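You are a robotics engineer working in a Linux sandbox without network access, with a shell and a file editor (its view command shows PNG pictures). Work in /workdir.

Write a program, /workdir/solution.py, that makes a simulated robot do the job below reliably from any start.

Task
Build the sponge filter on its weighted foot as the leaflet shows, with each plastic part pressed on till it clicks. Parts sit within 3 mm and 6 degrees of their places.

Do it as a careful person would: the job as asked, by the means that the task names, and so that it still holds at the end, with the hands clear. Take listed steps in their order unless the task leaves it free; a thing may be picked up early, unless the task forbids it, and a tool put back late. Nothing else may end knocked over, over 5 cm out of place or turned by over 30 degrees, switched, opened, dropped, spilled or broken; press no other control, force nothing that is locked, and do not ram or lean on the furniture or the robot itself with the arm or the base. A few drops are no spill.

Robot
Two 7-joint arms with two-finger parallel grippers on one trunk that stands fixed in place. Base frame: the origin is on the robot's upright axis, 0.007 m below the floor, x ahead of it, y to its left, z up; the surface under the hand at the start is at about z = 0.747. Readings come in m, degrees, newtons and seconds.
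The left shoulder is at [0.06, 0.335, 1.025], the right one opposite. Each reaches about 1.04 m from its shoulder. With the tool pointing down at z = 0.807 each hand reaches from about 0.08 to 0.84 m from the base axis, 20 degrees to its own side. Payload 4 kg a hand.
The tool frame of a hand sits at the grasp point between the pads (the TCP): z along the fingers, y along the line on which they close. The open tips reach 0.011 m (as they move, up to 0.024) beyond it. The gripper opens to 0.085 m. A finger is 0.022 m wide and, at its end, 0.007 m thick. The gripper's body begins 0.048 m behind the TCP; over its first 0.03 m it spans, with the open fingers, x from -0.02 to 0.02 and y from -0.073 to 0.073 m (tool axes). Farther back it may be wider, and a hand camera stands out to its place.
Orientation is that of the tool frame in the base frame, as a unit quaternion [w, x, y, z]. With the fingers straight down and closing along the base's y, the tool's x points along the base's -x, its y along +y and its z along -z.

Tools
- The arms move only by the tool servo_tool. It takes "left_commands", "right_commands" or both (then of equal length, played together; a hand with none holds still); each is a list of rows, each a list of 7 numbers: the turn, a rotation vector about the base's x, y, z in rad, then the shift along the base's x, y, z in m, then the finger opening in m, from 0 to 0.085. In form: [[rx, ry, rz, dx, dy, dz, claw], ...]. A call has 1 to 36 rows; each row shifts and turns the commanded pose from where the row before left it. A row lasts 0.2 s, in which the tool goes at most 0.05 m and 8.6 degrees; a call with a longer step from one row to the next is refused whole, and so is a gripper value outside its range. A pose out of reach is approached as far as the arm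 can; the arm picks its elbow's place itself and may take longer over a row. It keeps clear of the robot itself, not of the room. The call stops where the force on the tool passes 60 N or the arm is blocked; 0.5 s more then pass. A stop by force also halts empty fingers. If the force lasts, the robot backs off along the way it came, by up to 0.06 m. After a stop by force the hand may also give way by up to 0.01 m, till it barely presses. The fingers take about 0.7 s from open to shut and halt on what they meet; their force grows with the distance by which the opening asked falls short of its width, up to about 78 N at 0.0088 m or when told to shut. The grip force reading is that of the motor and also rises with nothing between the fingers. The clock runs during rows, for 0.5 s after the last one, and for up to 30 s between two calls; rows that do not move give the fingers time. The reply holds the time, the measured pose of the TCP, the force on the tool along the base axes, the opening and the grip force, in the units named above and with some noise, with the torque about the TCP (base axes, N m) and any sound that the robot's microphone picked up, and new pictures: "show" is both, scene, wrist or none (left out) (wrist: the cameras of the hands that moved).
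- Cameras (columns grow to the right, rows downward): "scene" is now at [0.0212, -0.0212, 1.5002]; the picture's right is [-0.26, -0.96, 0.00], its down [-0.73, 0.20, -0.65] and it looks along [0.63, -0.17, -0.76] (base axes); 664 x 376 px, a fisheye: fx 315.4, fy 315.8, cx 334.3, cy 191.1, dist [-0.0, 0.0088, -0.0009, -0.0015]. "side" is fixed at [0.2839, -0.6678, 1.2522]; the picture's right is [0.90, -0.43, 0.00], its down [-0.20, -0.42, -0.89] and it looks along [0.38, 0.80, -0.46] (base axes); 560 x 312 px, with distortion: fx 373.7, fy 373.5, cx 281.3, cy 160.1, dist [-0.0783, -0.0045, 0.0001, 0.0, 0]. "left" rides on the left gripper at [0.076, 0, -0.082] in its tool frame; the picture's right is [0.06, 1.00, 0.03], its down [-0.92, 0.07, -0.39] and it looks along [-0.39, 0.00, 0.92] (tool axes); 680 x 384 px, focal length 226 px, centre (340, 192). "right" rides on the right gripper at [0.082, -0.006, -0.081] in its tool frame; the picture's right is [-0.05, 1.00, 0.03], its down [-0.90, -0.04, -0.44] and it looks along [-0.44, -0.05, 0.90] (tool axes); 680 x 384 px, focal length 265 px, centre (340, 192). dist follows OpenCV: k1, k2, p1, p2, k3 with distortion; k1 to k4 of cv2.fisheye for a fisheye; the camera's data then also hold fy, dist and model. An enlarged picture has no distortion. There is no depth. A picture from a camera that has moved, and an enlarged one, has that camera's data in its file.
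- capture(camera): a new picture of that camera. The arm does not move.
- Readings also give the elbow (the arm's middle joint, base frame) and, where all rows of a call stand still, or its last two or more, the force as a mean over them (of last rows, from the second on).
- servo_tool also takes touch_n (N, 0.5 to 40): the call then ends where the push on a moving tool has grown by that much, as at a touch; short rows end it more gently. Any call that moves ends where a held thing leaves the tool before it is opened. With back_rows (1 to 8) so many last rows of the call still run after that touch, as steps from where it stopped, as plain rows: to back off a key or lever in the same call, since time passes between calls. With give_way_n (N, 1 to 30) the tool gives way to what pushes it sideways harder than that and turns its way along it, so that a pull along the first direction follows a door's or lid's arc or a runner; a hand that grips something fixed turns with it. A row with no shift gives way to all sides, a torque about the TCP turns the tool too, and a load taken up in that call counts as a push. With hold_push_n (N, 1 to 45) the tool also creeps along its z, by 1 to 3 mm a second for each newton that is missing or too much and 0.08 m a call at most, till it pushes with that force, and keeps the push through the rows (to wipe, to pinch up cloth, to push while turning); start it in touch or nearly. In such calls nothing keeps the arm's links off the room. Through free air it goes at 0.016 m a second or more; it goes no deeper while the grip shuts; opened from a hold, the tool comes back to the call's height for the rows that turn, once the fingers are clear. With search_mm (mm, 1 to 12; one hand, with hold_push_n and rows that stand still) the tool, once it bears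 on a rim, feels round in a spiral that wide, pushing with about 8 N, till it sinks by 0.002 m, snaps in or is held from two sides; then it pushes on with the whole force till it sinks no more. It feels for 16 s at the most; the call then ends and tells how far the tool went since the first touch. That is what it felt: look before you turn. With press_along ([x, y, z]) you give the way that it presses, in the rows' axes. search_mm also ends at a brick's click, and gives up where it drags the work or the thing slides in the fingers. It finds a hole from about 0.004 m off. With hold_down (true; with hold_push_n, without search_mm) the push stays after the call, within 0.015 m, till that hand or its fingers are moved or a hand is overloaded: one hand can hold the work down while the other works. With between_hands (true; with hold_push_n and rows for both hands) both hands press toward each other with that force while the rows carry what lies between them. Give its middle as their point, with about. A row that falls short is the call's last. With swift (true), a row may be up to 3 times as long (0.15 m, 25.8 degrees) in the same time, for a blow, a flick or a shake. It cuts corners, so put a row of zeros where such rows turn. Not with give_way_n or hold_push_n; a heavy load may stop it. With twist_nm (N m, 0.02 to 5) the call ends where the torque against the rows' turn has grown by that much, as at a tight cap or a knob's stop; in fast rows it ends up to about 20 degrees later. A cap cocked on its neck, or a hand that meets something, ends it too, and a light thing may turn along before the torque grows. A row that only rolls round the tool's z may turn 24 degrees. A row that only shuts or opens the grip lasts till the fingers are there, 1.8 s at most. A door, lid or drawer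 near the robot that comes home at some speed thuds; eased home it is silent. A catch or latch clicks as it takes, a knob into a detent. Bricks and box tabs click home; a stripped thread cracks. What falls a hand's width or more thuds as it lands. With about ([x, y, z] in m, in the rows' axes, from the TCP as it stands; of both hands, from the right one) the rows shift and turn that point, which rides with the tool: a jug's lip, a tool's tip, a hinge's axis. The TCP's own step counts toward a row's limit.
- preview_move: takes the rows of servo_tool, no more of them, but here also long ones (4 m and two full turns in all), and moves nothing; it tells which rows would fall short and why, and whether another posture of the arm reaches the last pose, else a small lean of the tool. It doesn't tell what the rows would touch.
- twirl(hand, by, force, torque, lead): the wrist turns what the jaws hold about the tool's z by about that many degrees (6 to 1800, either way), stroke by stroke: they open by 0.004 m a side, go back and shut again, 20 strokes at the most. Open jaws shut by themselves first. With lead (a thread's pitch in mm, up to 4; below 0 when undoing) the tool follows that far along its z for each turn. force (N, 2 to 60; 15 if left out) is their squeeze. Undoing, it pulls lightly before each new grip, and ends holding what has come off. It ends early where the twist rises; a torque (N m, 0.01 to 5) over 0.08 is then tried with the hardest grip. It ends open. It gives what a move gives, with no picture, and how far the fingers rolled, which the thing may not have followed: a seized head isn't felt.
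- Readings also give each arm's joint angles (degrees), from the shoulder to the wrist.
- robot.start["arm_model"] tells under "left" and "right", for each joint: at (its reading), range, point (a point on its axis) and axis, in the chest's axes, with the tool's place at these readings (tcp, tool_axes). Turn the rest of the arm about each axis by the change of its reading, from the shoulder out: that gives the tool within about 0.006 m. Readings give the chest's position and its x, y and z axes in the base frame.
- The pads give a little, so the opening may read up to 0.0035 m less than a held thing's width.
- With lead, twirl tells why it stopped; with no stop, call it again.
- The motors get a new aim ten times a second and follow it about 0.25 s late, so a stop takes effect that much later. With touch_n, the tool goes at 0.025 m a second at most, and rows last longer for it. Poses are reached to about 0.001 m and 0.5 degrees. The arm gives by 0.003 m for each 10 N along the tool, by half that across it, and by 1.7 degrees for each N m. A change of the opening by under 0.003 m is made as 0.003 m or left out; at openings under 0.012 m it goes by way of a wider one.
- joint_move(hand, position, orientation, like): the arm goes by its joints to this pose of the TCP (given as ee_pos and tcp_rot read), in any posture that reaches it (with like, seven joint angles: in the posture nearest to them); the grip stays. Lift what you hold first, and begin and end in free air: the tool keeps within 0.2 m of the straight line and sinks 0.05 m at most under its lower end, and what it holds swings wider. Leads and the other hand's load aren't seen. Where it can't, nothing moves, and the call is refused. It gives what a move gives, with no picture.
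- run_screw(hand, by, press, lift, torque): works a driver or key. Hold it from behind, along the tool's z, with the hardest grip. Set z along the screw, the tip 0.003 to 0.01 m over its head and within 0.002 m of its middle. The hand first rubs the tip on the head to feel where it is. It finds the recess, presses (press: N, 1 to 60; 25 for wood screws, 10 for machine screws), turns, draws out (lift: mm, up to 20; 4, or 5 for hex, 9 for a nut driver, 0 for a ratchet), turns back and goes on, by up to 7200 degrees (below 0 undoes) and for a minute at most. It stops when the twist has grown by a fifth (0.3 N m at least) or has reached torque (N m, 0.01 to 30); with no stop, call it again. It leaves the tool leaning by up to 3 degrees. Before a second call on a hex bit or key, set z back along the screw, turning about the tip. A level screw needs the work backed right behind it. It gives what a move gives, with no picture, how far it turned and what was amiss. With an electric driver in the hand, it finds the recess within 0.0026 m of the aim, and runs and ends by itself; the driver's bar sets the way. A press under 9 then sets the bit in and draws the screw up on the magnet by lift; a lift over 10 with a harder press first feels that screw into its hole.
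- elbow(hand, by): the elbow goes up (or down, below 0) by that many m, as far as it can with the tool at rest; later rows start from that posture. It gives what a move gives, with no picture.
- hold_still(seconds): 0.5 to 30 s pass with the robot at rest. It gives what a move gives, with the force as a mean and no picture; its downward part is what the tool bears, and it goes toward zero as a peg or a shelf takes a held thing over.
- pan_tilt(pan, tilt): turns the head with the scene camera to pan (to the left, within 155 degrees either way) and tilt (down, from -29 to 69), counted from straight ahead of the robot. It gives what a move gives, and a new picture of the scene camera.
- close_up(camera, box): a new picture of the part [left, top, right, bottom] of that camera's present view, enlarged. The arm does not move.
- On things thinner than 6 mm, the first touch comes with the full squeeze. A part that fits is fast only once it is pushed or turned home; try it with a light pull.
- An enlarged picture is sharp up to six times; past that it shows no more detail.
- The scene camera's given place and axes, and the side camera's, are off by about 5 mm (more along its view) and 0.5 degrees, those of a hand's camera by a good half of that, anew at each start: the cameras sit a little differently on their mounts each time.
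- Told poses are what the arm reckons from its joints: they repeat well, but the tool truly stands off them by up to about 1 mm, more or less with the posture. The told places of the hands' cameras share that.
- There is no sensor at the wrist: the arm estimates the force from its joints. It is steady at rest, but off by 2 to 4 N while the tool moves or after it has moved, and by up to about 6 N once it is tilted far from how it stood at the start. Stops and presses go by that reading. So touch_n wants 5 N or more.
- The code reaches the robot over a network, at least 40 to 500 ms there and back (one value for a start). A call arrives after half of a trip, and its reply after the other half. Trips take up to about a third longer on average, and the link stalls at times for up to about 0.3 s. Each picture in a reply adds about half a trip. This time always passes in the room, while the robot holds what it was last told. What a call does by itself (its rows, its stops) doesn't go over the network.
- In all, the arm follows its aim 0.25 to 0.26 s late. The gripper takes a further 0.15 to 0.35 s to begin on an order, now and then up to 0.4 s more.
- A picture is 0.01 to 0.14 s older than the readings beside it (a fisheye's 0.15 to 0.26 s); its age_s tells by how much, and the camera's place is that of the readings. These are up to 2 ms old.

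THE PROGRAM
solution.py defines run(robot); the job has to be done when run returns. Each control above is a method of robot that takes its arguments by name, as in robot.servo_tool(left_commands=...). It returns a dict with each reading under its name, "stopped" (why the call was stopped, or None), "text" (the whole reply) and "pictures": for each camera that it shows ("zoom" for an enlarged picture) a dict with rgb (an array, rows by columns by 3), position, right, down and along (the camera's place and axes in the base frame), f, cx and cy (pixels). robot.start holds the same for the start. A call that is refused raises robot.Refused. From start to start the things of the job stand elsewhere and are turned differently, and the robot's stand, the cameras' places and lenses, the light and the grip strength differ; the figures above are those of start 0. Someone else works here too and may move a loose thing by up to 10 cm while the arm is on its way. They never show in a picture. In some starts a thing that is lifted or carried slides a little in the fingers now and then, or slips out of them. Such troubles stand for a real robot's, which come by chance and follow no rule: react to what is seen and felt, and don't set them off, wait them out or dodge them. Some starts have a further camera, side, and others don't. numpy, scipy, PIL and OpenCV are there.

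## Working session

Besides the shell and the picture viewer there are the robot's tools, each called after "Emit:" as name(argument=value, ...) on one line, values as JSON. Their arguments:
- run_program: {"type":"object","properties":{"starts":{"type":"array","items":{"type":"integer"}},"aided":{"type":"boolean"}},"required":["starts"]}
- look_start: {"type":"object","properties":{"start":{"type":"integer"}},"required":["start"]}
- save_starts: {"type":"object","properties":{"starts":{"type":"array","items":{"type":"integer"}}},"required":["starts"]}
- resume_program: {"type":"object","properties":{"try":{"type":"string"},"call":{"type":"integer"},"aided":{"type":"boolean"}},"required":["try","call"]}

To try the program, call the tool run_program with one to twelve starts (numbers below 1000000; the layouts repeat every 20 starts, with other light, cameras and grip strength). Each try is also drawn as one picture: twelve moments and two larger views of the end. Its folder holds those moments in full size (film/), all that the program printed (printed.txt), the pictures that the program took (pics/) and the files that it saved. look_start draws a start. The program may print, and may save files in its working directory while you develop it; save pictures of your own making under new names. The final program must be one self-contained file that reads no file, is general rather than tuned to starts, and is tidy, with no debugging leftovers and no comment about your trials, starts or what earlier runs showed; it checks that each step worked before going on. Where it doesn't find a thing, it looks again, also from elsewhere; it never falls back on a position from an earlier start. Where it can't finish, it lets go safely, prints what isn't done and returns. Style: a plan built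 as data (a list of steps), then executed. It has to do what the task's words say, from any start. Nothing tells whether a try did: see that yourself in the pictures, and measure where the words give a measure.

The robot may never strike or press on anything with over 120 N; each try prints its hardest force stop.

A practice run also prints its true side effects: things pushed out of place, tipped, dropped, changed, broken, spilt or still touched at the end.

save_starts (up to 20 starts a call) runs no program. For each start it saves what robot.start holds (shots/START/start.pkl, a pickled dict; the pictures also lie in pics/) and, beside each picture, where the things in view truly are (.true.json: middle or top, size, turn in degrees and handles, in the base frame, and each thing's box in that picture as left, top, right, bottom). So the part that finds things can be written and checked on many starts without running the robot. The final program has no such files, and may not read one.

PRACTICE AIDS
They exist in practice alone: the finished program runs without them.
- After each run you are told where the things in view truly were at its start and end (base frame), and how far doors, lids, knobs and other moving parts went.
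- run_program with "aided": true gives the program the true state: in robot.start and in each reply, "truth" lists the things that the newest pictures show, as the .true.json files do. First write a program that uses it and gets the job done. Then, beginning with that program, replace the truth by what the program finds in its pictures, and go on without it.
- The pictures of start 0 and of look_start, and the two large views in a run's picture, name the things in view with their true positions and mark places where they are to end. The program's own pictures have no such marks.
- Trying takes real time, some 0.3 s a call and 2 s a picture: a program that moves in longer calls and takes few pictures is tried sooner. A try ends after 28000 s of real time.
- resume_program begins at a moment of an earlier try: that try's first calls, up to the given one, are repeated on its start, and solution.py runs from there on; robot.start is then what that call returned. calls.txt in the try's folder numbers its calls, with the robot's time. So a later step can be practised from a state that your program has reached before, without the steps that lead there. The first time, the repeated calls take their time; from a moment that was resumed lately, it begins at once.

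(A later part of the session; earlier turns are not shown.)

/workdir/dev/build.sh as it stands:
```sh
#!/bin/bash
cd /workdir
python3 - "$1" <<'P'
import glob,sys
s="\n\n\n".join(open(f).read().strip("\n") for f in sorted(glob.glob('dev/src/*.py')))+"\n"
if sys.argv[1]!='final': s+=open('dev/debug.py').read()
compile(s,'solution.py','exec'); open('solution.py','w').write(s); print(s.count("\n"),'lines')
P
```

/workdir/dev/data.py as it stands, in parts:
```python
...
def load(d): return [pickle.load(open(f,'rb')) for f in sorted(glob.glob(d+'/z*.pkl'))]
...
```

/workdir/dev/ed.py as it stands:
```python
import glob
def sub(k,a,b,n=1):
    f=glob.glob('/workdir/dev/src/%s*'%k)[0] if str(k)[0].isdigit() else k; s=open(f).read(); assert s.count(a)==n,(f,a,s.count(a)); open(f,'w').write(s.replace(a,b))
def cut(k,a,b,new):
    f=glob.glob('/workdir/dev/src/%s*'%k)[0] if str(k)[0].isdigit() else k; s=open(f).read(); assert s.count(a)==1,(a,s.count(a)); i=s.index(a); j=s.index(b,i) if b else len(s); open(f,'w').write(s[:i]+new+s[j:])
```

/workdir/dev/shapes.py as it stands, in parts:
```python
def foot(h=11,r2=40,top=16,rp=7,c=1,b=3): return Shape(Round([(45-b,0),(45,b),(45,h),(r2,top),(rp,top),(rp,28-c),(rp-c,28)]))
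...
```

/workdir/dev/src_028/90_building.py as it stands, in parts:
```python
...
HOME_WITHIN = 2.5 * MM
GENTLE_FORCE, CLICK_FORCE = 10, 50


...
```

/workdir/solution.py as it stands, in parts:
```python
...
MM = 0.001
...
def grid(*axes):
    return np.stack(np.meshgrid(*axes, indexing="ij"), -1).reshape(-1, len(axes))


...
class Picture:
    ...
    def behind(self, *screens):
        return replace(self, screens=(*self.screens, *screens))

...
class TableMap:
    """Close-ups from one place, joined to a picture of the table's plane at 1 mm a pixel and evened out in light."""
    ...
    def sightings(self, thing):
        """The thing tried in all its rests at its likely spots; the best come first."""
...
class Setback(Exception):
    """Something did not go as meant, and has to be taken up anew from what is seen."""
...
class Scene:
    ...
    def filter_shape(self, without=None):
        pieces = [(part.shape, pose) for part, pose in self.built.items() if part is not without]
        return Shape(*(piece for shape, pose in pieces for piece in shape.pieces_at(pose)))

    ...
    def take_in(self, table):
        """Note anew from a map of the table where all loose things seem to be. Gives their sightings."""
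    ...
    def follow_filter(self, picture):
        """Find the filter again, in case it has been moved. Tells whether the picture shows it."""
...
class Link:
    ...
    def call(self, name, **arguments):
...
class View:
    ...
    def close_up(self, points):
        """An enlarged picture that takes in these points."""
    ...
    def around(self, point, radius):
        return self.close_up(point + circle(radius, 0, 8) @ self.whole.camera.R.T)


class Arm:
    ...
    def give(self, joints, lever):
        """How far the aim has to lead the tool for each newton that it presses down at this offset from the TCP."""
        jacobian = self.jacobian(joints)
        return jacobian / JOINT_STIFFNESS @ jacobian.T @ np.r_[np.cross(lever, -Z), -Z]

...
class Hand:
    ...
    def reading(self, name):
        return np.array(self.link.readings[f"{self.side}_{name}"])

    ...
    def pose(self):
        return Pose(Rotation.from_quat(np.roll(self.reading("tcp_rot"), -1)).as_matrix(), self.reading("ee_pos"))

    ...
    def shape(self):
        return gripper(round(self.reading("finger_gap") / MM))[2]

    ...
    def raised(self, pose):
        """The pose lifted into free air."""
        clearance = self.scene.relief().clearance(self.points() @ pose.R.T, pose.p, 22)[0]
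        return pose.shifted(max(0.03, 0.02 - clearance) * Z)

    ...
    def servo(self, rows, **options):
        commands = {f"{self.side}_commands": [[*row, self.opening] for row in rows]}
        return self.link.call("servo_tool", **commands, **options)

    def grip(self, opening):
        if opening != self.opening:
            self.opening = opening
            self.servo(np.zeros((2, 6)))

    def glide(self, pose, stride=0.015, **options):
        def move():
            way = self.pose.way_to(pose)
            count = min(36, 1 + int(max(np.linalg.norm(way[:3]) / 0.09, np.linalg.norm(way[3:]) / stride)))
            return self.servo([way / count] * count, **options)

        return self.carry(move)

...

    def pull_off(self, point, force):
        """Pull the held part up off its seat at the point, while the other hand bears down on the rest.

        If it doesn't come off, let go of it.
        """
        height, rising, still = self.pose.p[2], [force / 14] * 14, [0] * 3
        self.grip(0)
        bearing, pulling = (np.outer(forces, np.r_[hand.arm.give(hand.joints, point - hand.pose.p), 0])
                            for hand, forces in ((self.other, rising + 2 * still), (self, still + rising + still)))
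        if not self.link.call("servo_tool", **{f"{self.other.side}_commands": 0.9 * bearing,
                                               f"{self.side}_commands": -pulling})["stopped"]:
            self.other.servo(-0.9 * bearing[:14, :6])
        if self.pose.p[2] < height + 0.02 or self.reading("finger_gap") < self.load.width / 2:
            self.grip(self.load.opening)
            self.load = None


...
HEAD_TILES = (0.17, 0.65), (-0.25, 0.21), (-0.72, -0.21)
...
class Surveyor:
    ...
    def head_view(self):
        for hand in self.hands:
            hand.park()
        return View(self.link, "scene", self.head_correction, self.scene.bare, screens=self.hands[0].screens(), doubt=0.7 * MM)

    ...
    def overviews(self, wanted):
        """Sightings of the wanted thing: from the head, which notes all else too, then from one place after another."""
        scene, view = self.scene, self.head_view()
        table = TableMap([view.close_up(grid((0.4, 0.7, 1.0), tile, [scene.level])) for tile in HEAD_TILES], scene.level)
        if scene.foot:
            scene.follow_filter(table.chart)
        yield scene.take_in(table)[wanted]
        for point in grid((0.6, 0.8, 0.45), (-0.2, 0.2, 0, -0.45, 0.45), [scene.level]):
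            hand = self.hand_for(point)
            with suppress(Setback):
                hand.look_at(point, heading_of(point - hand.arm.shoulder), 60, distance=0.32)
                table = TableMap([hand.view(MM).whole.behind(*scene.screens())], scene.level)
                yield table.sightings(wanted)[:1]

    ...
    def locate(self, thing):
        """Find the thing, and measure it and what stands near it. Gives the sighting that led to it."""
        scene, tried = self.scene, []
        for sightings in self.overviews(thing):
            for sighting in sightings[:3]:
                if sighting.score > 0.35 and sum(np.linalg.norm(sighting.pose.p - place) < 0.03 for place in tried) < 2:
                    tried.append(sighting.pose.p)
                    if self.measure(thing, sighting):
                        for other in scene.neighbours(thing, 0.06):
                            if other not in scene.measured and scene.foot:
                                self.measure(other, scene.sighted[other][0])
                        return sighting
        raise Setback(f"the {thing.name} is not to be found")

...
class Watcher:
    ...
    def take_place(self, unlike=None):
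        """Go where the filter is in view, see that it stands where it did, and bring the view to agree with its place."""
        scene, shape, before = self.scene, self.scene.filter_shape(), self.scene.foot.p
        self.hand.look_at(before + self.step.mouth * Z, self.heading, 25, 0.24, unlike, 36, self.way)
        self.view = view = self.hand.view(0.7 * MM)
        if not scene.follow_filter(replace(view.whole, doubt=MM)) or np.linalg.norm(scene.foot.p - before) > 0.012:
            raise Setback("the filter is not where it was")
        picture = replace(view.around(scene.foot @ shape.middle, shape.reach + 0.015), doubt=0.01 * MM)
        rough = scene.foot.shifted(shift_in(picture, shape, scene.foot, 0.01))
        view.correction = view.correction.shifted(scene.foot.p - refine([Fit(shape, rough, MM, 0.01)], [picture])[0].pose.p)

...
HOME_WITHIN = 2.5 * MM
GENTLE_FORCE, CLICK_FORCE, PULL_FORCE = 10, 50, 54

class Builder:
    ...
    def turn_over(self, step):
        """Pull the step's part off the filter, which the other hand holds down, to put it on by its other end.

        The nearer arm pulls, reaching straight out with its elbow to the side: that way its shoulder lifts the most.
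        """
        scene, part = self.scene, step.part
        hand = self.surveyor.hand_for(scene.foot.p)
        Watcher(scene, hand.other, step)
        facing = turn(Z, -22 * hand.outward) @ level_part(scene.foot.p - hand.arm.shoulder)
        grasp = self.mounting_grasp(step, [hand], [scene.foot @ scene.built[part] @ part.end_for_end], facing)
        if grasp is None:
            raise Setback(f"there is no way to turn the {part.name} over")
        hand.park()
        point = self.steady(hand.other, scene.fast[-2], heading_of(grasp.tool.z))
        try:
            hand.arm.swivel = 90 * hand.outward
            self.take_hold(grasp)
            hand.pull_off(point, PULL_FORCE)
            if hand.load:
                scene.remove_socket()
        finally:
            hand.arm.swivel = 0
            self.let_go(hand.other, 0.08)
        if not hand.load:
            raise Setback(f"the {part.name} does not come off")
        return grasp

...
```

```bash
cd /workdir && grep -vE ' pr | follow True| map | pegs ' $(ls -d runs/* | tail -1)/log.txt | sed -E 's/array//g; s/ +/ /g' | cut -c1-330 | head -70
```

```text
1320.6 ! servo_tool stopped in row 4 (left hand): the arm was blocked; the comma heard None
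1335.8 jm left [ 720. 147. 1143.] [ 34. 22. 16. 112. -18. -31. 115.] 
1340.0 jm left [ 520. 300. 1080.] [ 41. -8. 29. 133. -84. -12. 81.] 
1340.0 calib left [1.1 2.6 1.4] [-0.3 0.2 0.2]
1350.5 jm right [ 520. -300. 1080.] [ 9. -6. 1. 132. 97. 7. -102.] 
1350.5 calib right [-0.2 -0.8 0.1] [ 0.1 -0.2 -0.1]
1350.5 ===== lift tube
1350.5 TURN OVER
1357.3 jm left [ 685. 198. 1060.] [ 30. 25. 10. 121. -30. -41. 40.] 
1360.8 jm left [638. -99. 918.] [ 23. 58. -6. 109. 25. -71. -1.] 
1360.8 GRASP lift tube right cost 2.1 w 20/34 in tool [-15.8 0. 4.1] pick tilt 80 roll 0 place tilt 100 hd 50 0.2s 1
1367.7 jm right [ 360. -440. 1050.] [ -2. -13. 14. 120. 5. 52. -6.] 
1371.4 jm left [ 677. -153. 992.] [ 22. 55. -6. 95. 37. -61. -15.] 
1373.1 jm left [ 719. -195. 965.] [ 25. 64. 0. 76. 47. -61. -28.] 
1384.1 jm right [ 493. -349. 928.] [-31. 19. -29. 114. 4. 35. -41.] 
1385.9 jm right [ 551. -282. 918.] [-46. 34. -51. 111. 3. 26. -59.] 
1387.6 jm right [ 618. -259. 1000.] [-60. 50. -72. 108. 2. 17. -77.] 
1391.0 jm right [ 718. -210. 970.] [-48. 85. -82. 115. -5. -36. -92.] 
1391.0 again 0.75 [-0.1 -0.5 0.3] err[-0.2 1.3 0.1] tilt 179.7/180 d002
1395.1 again 0.87 [-0.3 -0.1 -0.2] err[-0.5 1.3 -0.1] tilt 179.7/180 d003
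1399.0 PULL start ('right', ([ 717.8, -210.4, 918.9]), ([ 1.4, -1.5, -2.8]), ([2.6, 0.6, 2.6]), ([-48.4, 93. , -80. , 114.5, 0.6, -36. , -89.7])) ('left', ([ 718.5, -195.8, 864.7]), ([0.9, 3.4, 2.4]), ([ 4.8, 0.5, -0.5]), ([ 23.6, 75.9, -2.6, 70.7, 46.3, -63.6, -21.5]))
1399.0 give [ 4.2 8.6 -0.6 -0.6 0.2 -3.8] [ 12.7 15. 0.6 -2. 1.3 -13.5]
1400.6 PULL held ('right', ([ 717.4, -210.2, 919. ]), ([ 1.7, -0.2, -2.1]), ([0.9, 0.9, 0.7]), ([-48.4, 93.1, -80. , 114.5, 0.7, -36.1, -89.6])) ('left', ([ 718.3, -195.7, 864.5]), ([ 0.2, 2.9, 23.3]), ([4.8, 0.1, 1. ]), ([ 24. , 76.1, -1.8, 70.5, 46. , -64.2, -22. ]))
1401.4 PULL 0 ('right', ([ 717.3, -210.1, 919.1]), ([ 2.4, -0.4, -7.8]), ([ 1.1, -0.9, 1.3]), ([-48.3, 93. , -79.9, 114.6, 0.6, -36.3, -89.6])) ('left', ([ 718.3, -195.6, 864.5]), ([-0.4, 3.5, 24.2]), ([4.8, 0. , 1.4]), ([ 24. , 76.1, -1.8, 70.5, 46. , -64.3, -22. ]))
1402.2 PULL 1 ('right', ([ 717.3, -210. , 919.1]), ([ -0.1, -2.3, -11.4]), ([1.1, 2.8, 2.3]), ([-48.3, 93. , -79.9, 114.6, 0.7, -36.3, -89.5])) ('left', ([ 718.4, -195.6, 864.5]), ([-0.2, 3.3, 23.6]), ([ 4. , -0.2, 1.1]), ([ 24. , 76.1, -1.8, 70.5, 46. , -64.3, -22. ]))
1403.0 PULL 2 ('right', ([ 717.5, -210. , 919.1]), ([ -0.3, -2.1, -15.7]), ([1.5, 2.8, 2.3]), ([-48.3, 92.8, -79.9, 114.6, 0.6, -36.3, -89.6])) ('left', ([ 718.4, -195.7, 864.5]), ([ 0. , 3.1, 23.4]), ([ 4. , -0.1, 1.1]), ([ 24. , 76.1, -1.8, 70.5, 45.9, -64.3, -22. ]))
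1403.8 PULL 3 ('right', ([ 717.7, -210.2, 919.1]), ([ 0. , -2.7, -17.3]), ([2.9, 2.8, 3.4]), ([-48.3, 92.9, -79.9, 114.5, 0.9, -36.3, -89.5])) ('left', ([ 718.8, -195.9, 864.5]), ([-0.1, 2.8, 23.4]), ([ 3.5, -0.4, 1.4]), ([ 24. , 76.2, -1.8, 70.4, 45.8, -64.4, -21.9]))
1404.6 PULL 4 ('right', ([ 718.2, -210.2, 919. ]), ([ 0.3, -2.3, -19.8]), ([2.3, 2.2, 3.4]), ([-48.3, 92.9, -79.9, 114.4, 0.8, -36.2, -89.5])) ('left', ([ 719.4, -196.1, 864.6]), ([ 0.9, 2.3, 23.3]), ([ 3.4, -0.5, 1.5]), ([ 24. , 76.3, -1.8, 70.2, 45.9, -64.3, -21.9]))
1407.8 PULL eased ('right', ([ 717.7, -209.7, 918.9]), ([ 2.7, -1.8, -3.7]), ([ 2.8, -1.7, 1.5]), ([-48.3, 93.3, -80.1, 114.5, 1. , -36.3, -89.5])) ('left', ([ 718.8, -195.1, 864.5]), ([0.4, 2.2, 4.2]), ([5.4, 0.7, 1.8]), ([ 23.8, 76.1, -2. , 70.5, 46.2, -64.2, -21.8]))
1412.9 ! servo_tool stopped in row 20 (left hand): the arm was blocked; the comm heard pop
1412.9 PULL end ('right', ([ 720.2, -211.5, 939.7]), ([ 2.1, -1.7, -3.7]), ([ 4.2, -0.8, 2.1]), ([-48.3, 91.5, -81. , 114.7, 1. , -36.5, -88.9])) ('left', ([ 718.9, -195.2, 864.1]), ([-1.4, 4. , 2.7]), ([4.1, 0. , 1.1]), ([ 23.1, 76.8, -3.4, 70. , 46.5, -64.5, -21.1]))
1420.2 jm right [ 712. -304. 998.] [-49. 57. -57. 119. 18. -42. -94.] 
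1420.2 SETBACK joint_move was refused: it found no way there; nothing moved
1423.1 jm right [ 771. -310. 966.] [-32. 62. -29. 108. 39. -67. -54.] 
1425.8 jm right [ 720. -211. 937.] [-14. 68. 0. 96. 62. -93. -15.] 
1428.8 jm left [668. -80. 918.] [ 15. 61. 0. 95. 54. -70. -20.] 
1431.8 jm left [ 650. -103. 912.] [ 23. 61. 0. 104. 33. -75. -7.] 
1435.5 jm left [ 597. -144. 893.] [ 50. 69. -5. 104. -26. -91. 7.] 
1435.5 held 0.75 sup [70. 79.] d [ 0.3 -0.3 -0.3] [-0.3 0.4 0. ] rel [ 0.2 0.1 175.8] TRUE[ 1. 0. 176.] 2 foot[0.724, -0.207, 0.758] 0 views 53/48 -66/27 -26/18 d004
1442.6 jm left [ 614. -134. 899.] [ 43. 66. -0. 109. -9. -87. 2.] 
1446.5 jm left [668. -80. 918.] [ 19. 61. 6. 95. 52. -73. -22.] 
1446.5 held 0.75 sup [68. 81.] d [ 1.4 1. -0.8] [ 1.7 -1.4 0. ] rel [ 0.8 -0.2 146.8] TRUE[ 1. 0. 148.] 0 foot[0.724, -0.207, 0.758] 0 views 53/41 -26/18 -66/28 d005
1455.0 pressed 10.2 of 9.0
1464.7 ! servo_tool stopped in row 2 (right hand): the arm was blocked; the comm heard snap
1465.8 pressed 3.2 of 6.2
1475.1 jm left [ 614. -134. 900.] [ 43. 66. 0. 108. -8. -87. 2.] 
1476.8 jm left [ 597. -144. 893.] [ 50. 69. -5. 104. -26. -91. 7.] 
1476.8 INSPECT 0.76 sup [70. 80.] d [-0.1 0.2 -0.3] [-0.3 -0.2 -0.1] rel [ -0.1 0.1 133. ] TRUE[ 0. 0. 134.] 0 foot[0.724, -0.207, 0.758] 0 views -66/27 -26/18 d006
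1476.8 ===== outlet spout
1482.4 jm left [691. 126. 994.] [ 23. 28. 5. 112. -10. -19. 1.] 
1486.8 jm left [ 360. 440. 1050.] [ -2. -13. 14. 120. 5. 52. -6.] 
1488.1 jm right [ 691. -239. 1011.] [-19. 56. -0. 103. 67. -91. -19.] 
1492.4 jm right [ 704. -460. 1056.] [-11. 22. 7. 112. 37. -19. -13.] 
1496.8 jm right [ 360. -440. 1050.] [ -2. -13. 14. 120. 5. 52. -6.] 
1508.9 jm right [448. -77. 870.] [ 53. 28. 0. 123. 73. 31. -125.] 
1513.9 jm right [ 474. -157. 845.] [ 6. 32. 9. 125. 100. -40. -52.] 
1516.7 jm right [ 481. -193. 838.] [-12. 45. 7. 124. 96. -61. -14.] 
1516.7 measured outlet spout 0.71 err[ 3.3 -5.1 0.8] tilt 0.0/0 3.2s d008
1516.7 measured board 0.88 err[0.1 1. 0.3] tilt 0.0/0 1.8s d009
1516.7 GRASP outlet spout left cost 0.8 w 27/41 in tool [-20.8 -0. 19.2] pick tilt 65 roll 0 place tilt 65 hd -50 1.0s 10
1526.8 jm right [ 586. -477. 977.] [ -8. 16. 10. 122. 51. -3. -10.] 
1530.4 jm right [ 360. -440. 1050.] [ -2. -13. 14. 120. 5. 52. -6.] 
1535.9 jm left [608. 258. 939.] [ 11. 21. 4. 121. 19. -3. -2.] 
1539.5 jm left [515. -93. 824.] [ 24. 55. -6. 121. 33. -59. 2.] 
1539.5 again 0.66 [ 0.7 -1.1 -0.2] err[ 4. -6.2 0.5] tilt 0.2/0 d011
1543.6 again 0.74 [-0.2 0.2 -0. ] err[ 3.8 -6. 0.5] tilt 0.4/0 d012
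1548.1 check gap 26.9 of 27.0 asked 22.0 F 33
1551.3 jm left [ 667. -179. 996.] [ 33. 43. 0. 88. 52. -23. -41.] 
1552.7 jm left [ 718. -200. 995.] [ 33. 48. 0. 76. 61. -17. -52.] 
1561.2 jm right [ 656. -332. 950.] [-34. 60. -6. 85. -79. 86. 145.] 
```

```bash
cd /workdir
cat > /tmp/e.py <<'EOF'
import sys; sys.path.insert(0,'/workdir/dev')
from ed import *
cut(60,'    def pull_off(self, point, force):',None,'''    def pull_off(self, point, pull, hold):
        """Pull the held part up off its seat at the point, while the other hand holds the rest down, each with its force.

        If the part doesn't come off, let go of it.
        """
        def rows(hand, forces):
            return np.outer(forces, np.r_[hand.arm.give(hand.joints, point - hand.pose.p), 0])

        def rise():
            return self.pose.p[2] - self.other.pose.p[2]

        self.grip(0)
        before, ramp = rise(), np.full(14, 1 / 14)
        pulling, holding = rows(self, np.pad(-pull * ramp, 3)), rows(self.other, np.pad(hold * ramp, (0, 6)))
        reply = self.link.call("servo_tool", **{f"{self.side}_commands": pulling, f"{self.other.side}_commands": holding})
        if rise() > before + 0.01:
            self.glide(self.raised(self.pose))
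        if rise() < before + 0.03 or self.reading("finger_gap") < self.load.width / 2:
            self.grip(self.load.opening)
            self.load = None
        if not reply["stopped"]:
            self.other.servo(-holding[:len(ramp), :6])
''')
sub(90,'hand.pull_off(point, PULL_FORCE)','hand.pull_off(point, PULL_FORCE, HOLD_FORCE)')
sub(90,'GENTLE_FORCE, CLICK_FORCE, PULL_FORCE = 10, 50, 54','GENTLE_FORCE, CLICK_FORCE = 10, 50\nPULL_FORCE, HOLD_FORCE = 60, 47')
sub(80,'''        """Sightings of the wanted thing: from the head, which notes all else too, then from one place after another."""
        scene, view = self.scene, self.head_view()
        table = TableMap([view.close_up(grid((0.4, 0.7, 1.0), tile, [scene.level])) for tile in HEAD_TILES], scene.level)
        if scene.foot:
            scene.follow_filter(table.chart)
        yield scene.take_in(table)[wanted]
''','''        """Sightings of the wanted thing: twice from the head, which notes all else too, then from one place after another."""
        scene = self.scene
        for count in (1, 3):
            view = self.head_view()
            table = TableMap([view.close_up(grid((0.4, 0.7, 1.0), tile, [scene.level])) for tile in HEAD_TILES], scene.level)
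            if scene.foot:
                scene.follow_filter(table.chart)
            yield scene.take_in(table)[wanted][:count]
''')
sub(80,'for sighting in sightings[:3]:','for sighting in sightings:')
sub(80,'''        self.view = view = self.hand.view(0.7 * MM)
        if not scene.follow_filter(replace(view.whole, doubt=MM)) or np.linalg.norm(scene.foot.p - before) > 0.012:
            raise Setback("the filter is not where it was")
        picture = replace(view.around(scene.foot @ shape.middle, shape.reach + 0.015), doubt=0.01 * MM)
''','''        self.view = view = self.hand.view(0.7 * MM)
        held = [(worker.load.part.shape, worker.pose @ worker.load.pose)] if worker.load else []
        if not scene.follow_filter(replace(view.whole.behind(*held), doubt=MM)) or np.linalg.norm(scene.foot.p - before) > 0.012:
            raise Setback("the filter is not where it was")
        picture = replace(view.around(scene.foot @ shape.middle, shape.reach + 0.015).behind(*held), doubt=0.01 * MM)
''')
sub(80,'scene, shape, before = self.scene, self.scene.filter_shape(), self.scene.foot.p','scene, shape, before, worker = self.scene, self.scene.filter_shape(), self.scene.foot.p, self.hand.other')
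EOF
python3 /tmp/e.py; dev/build.sh; python3 -c "import ast;ast.parse(open('/workdir/solution.py').read())"
```

```text
2174 lines
```

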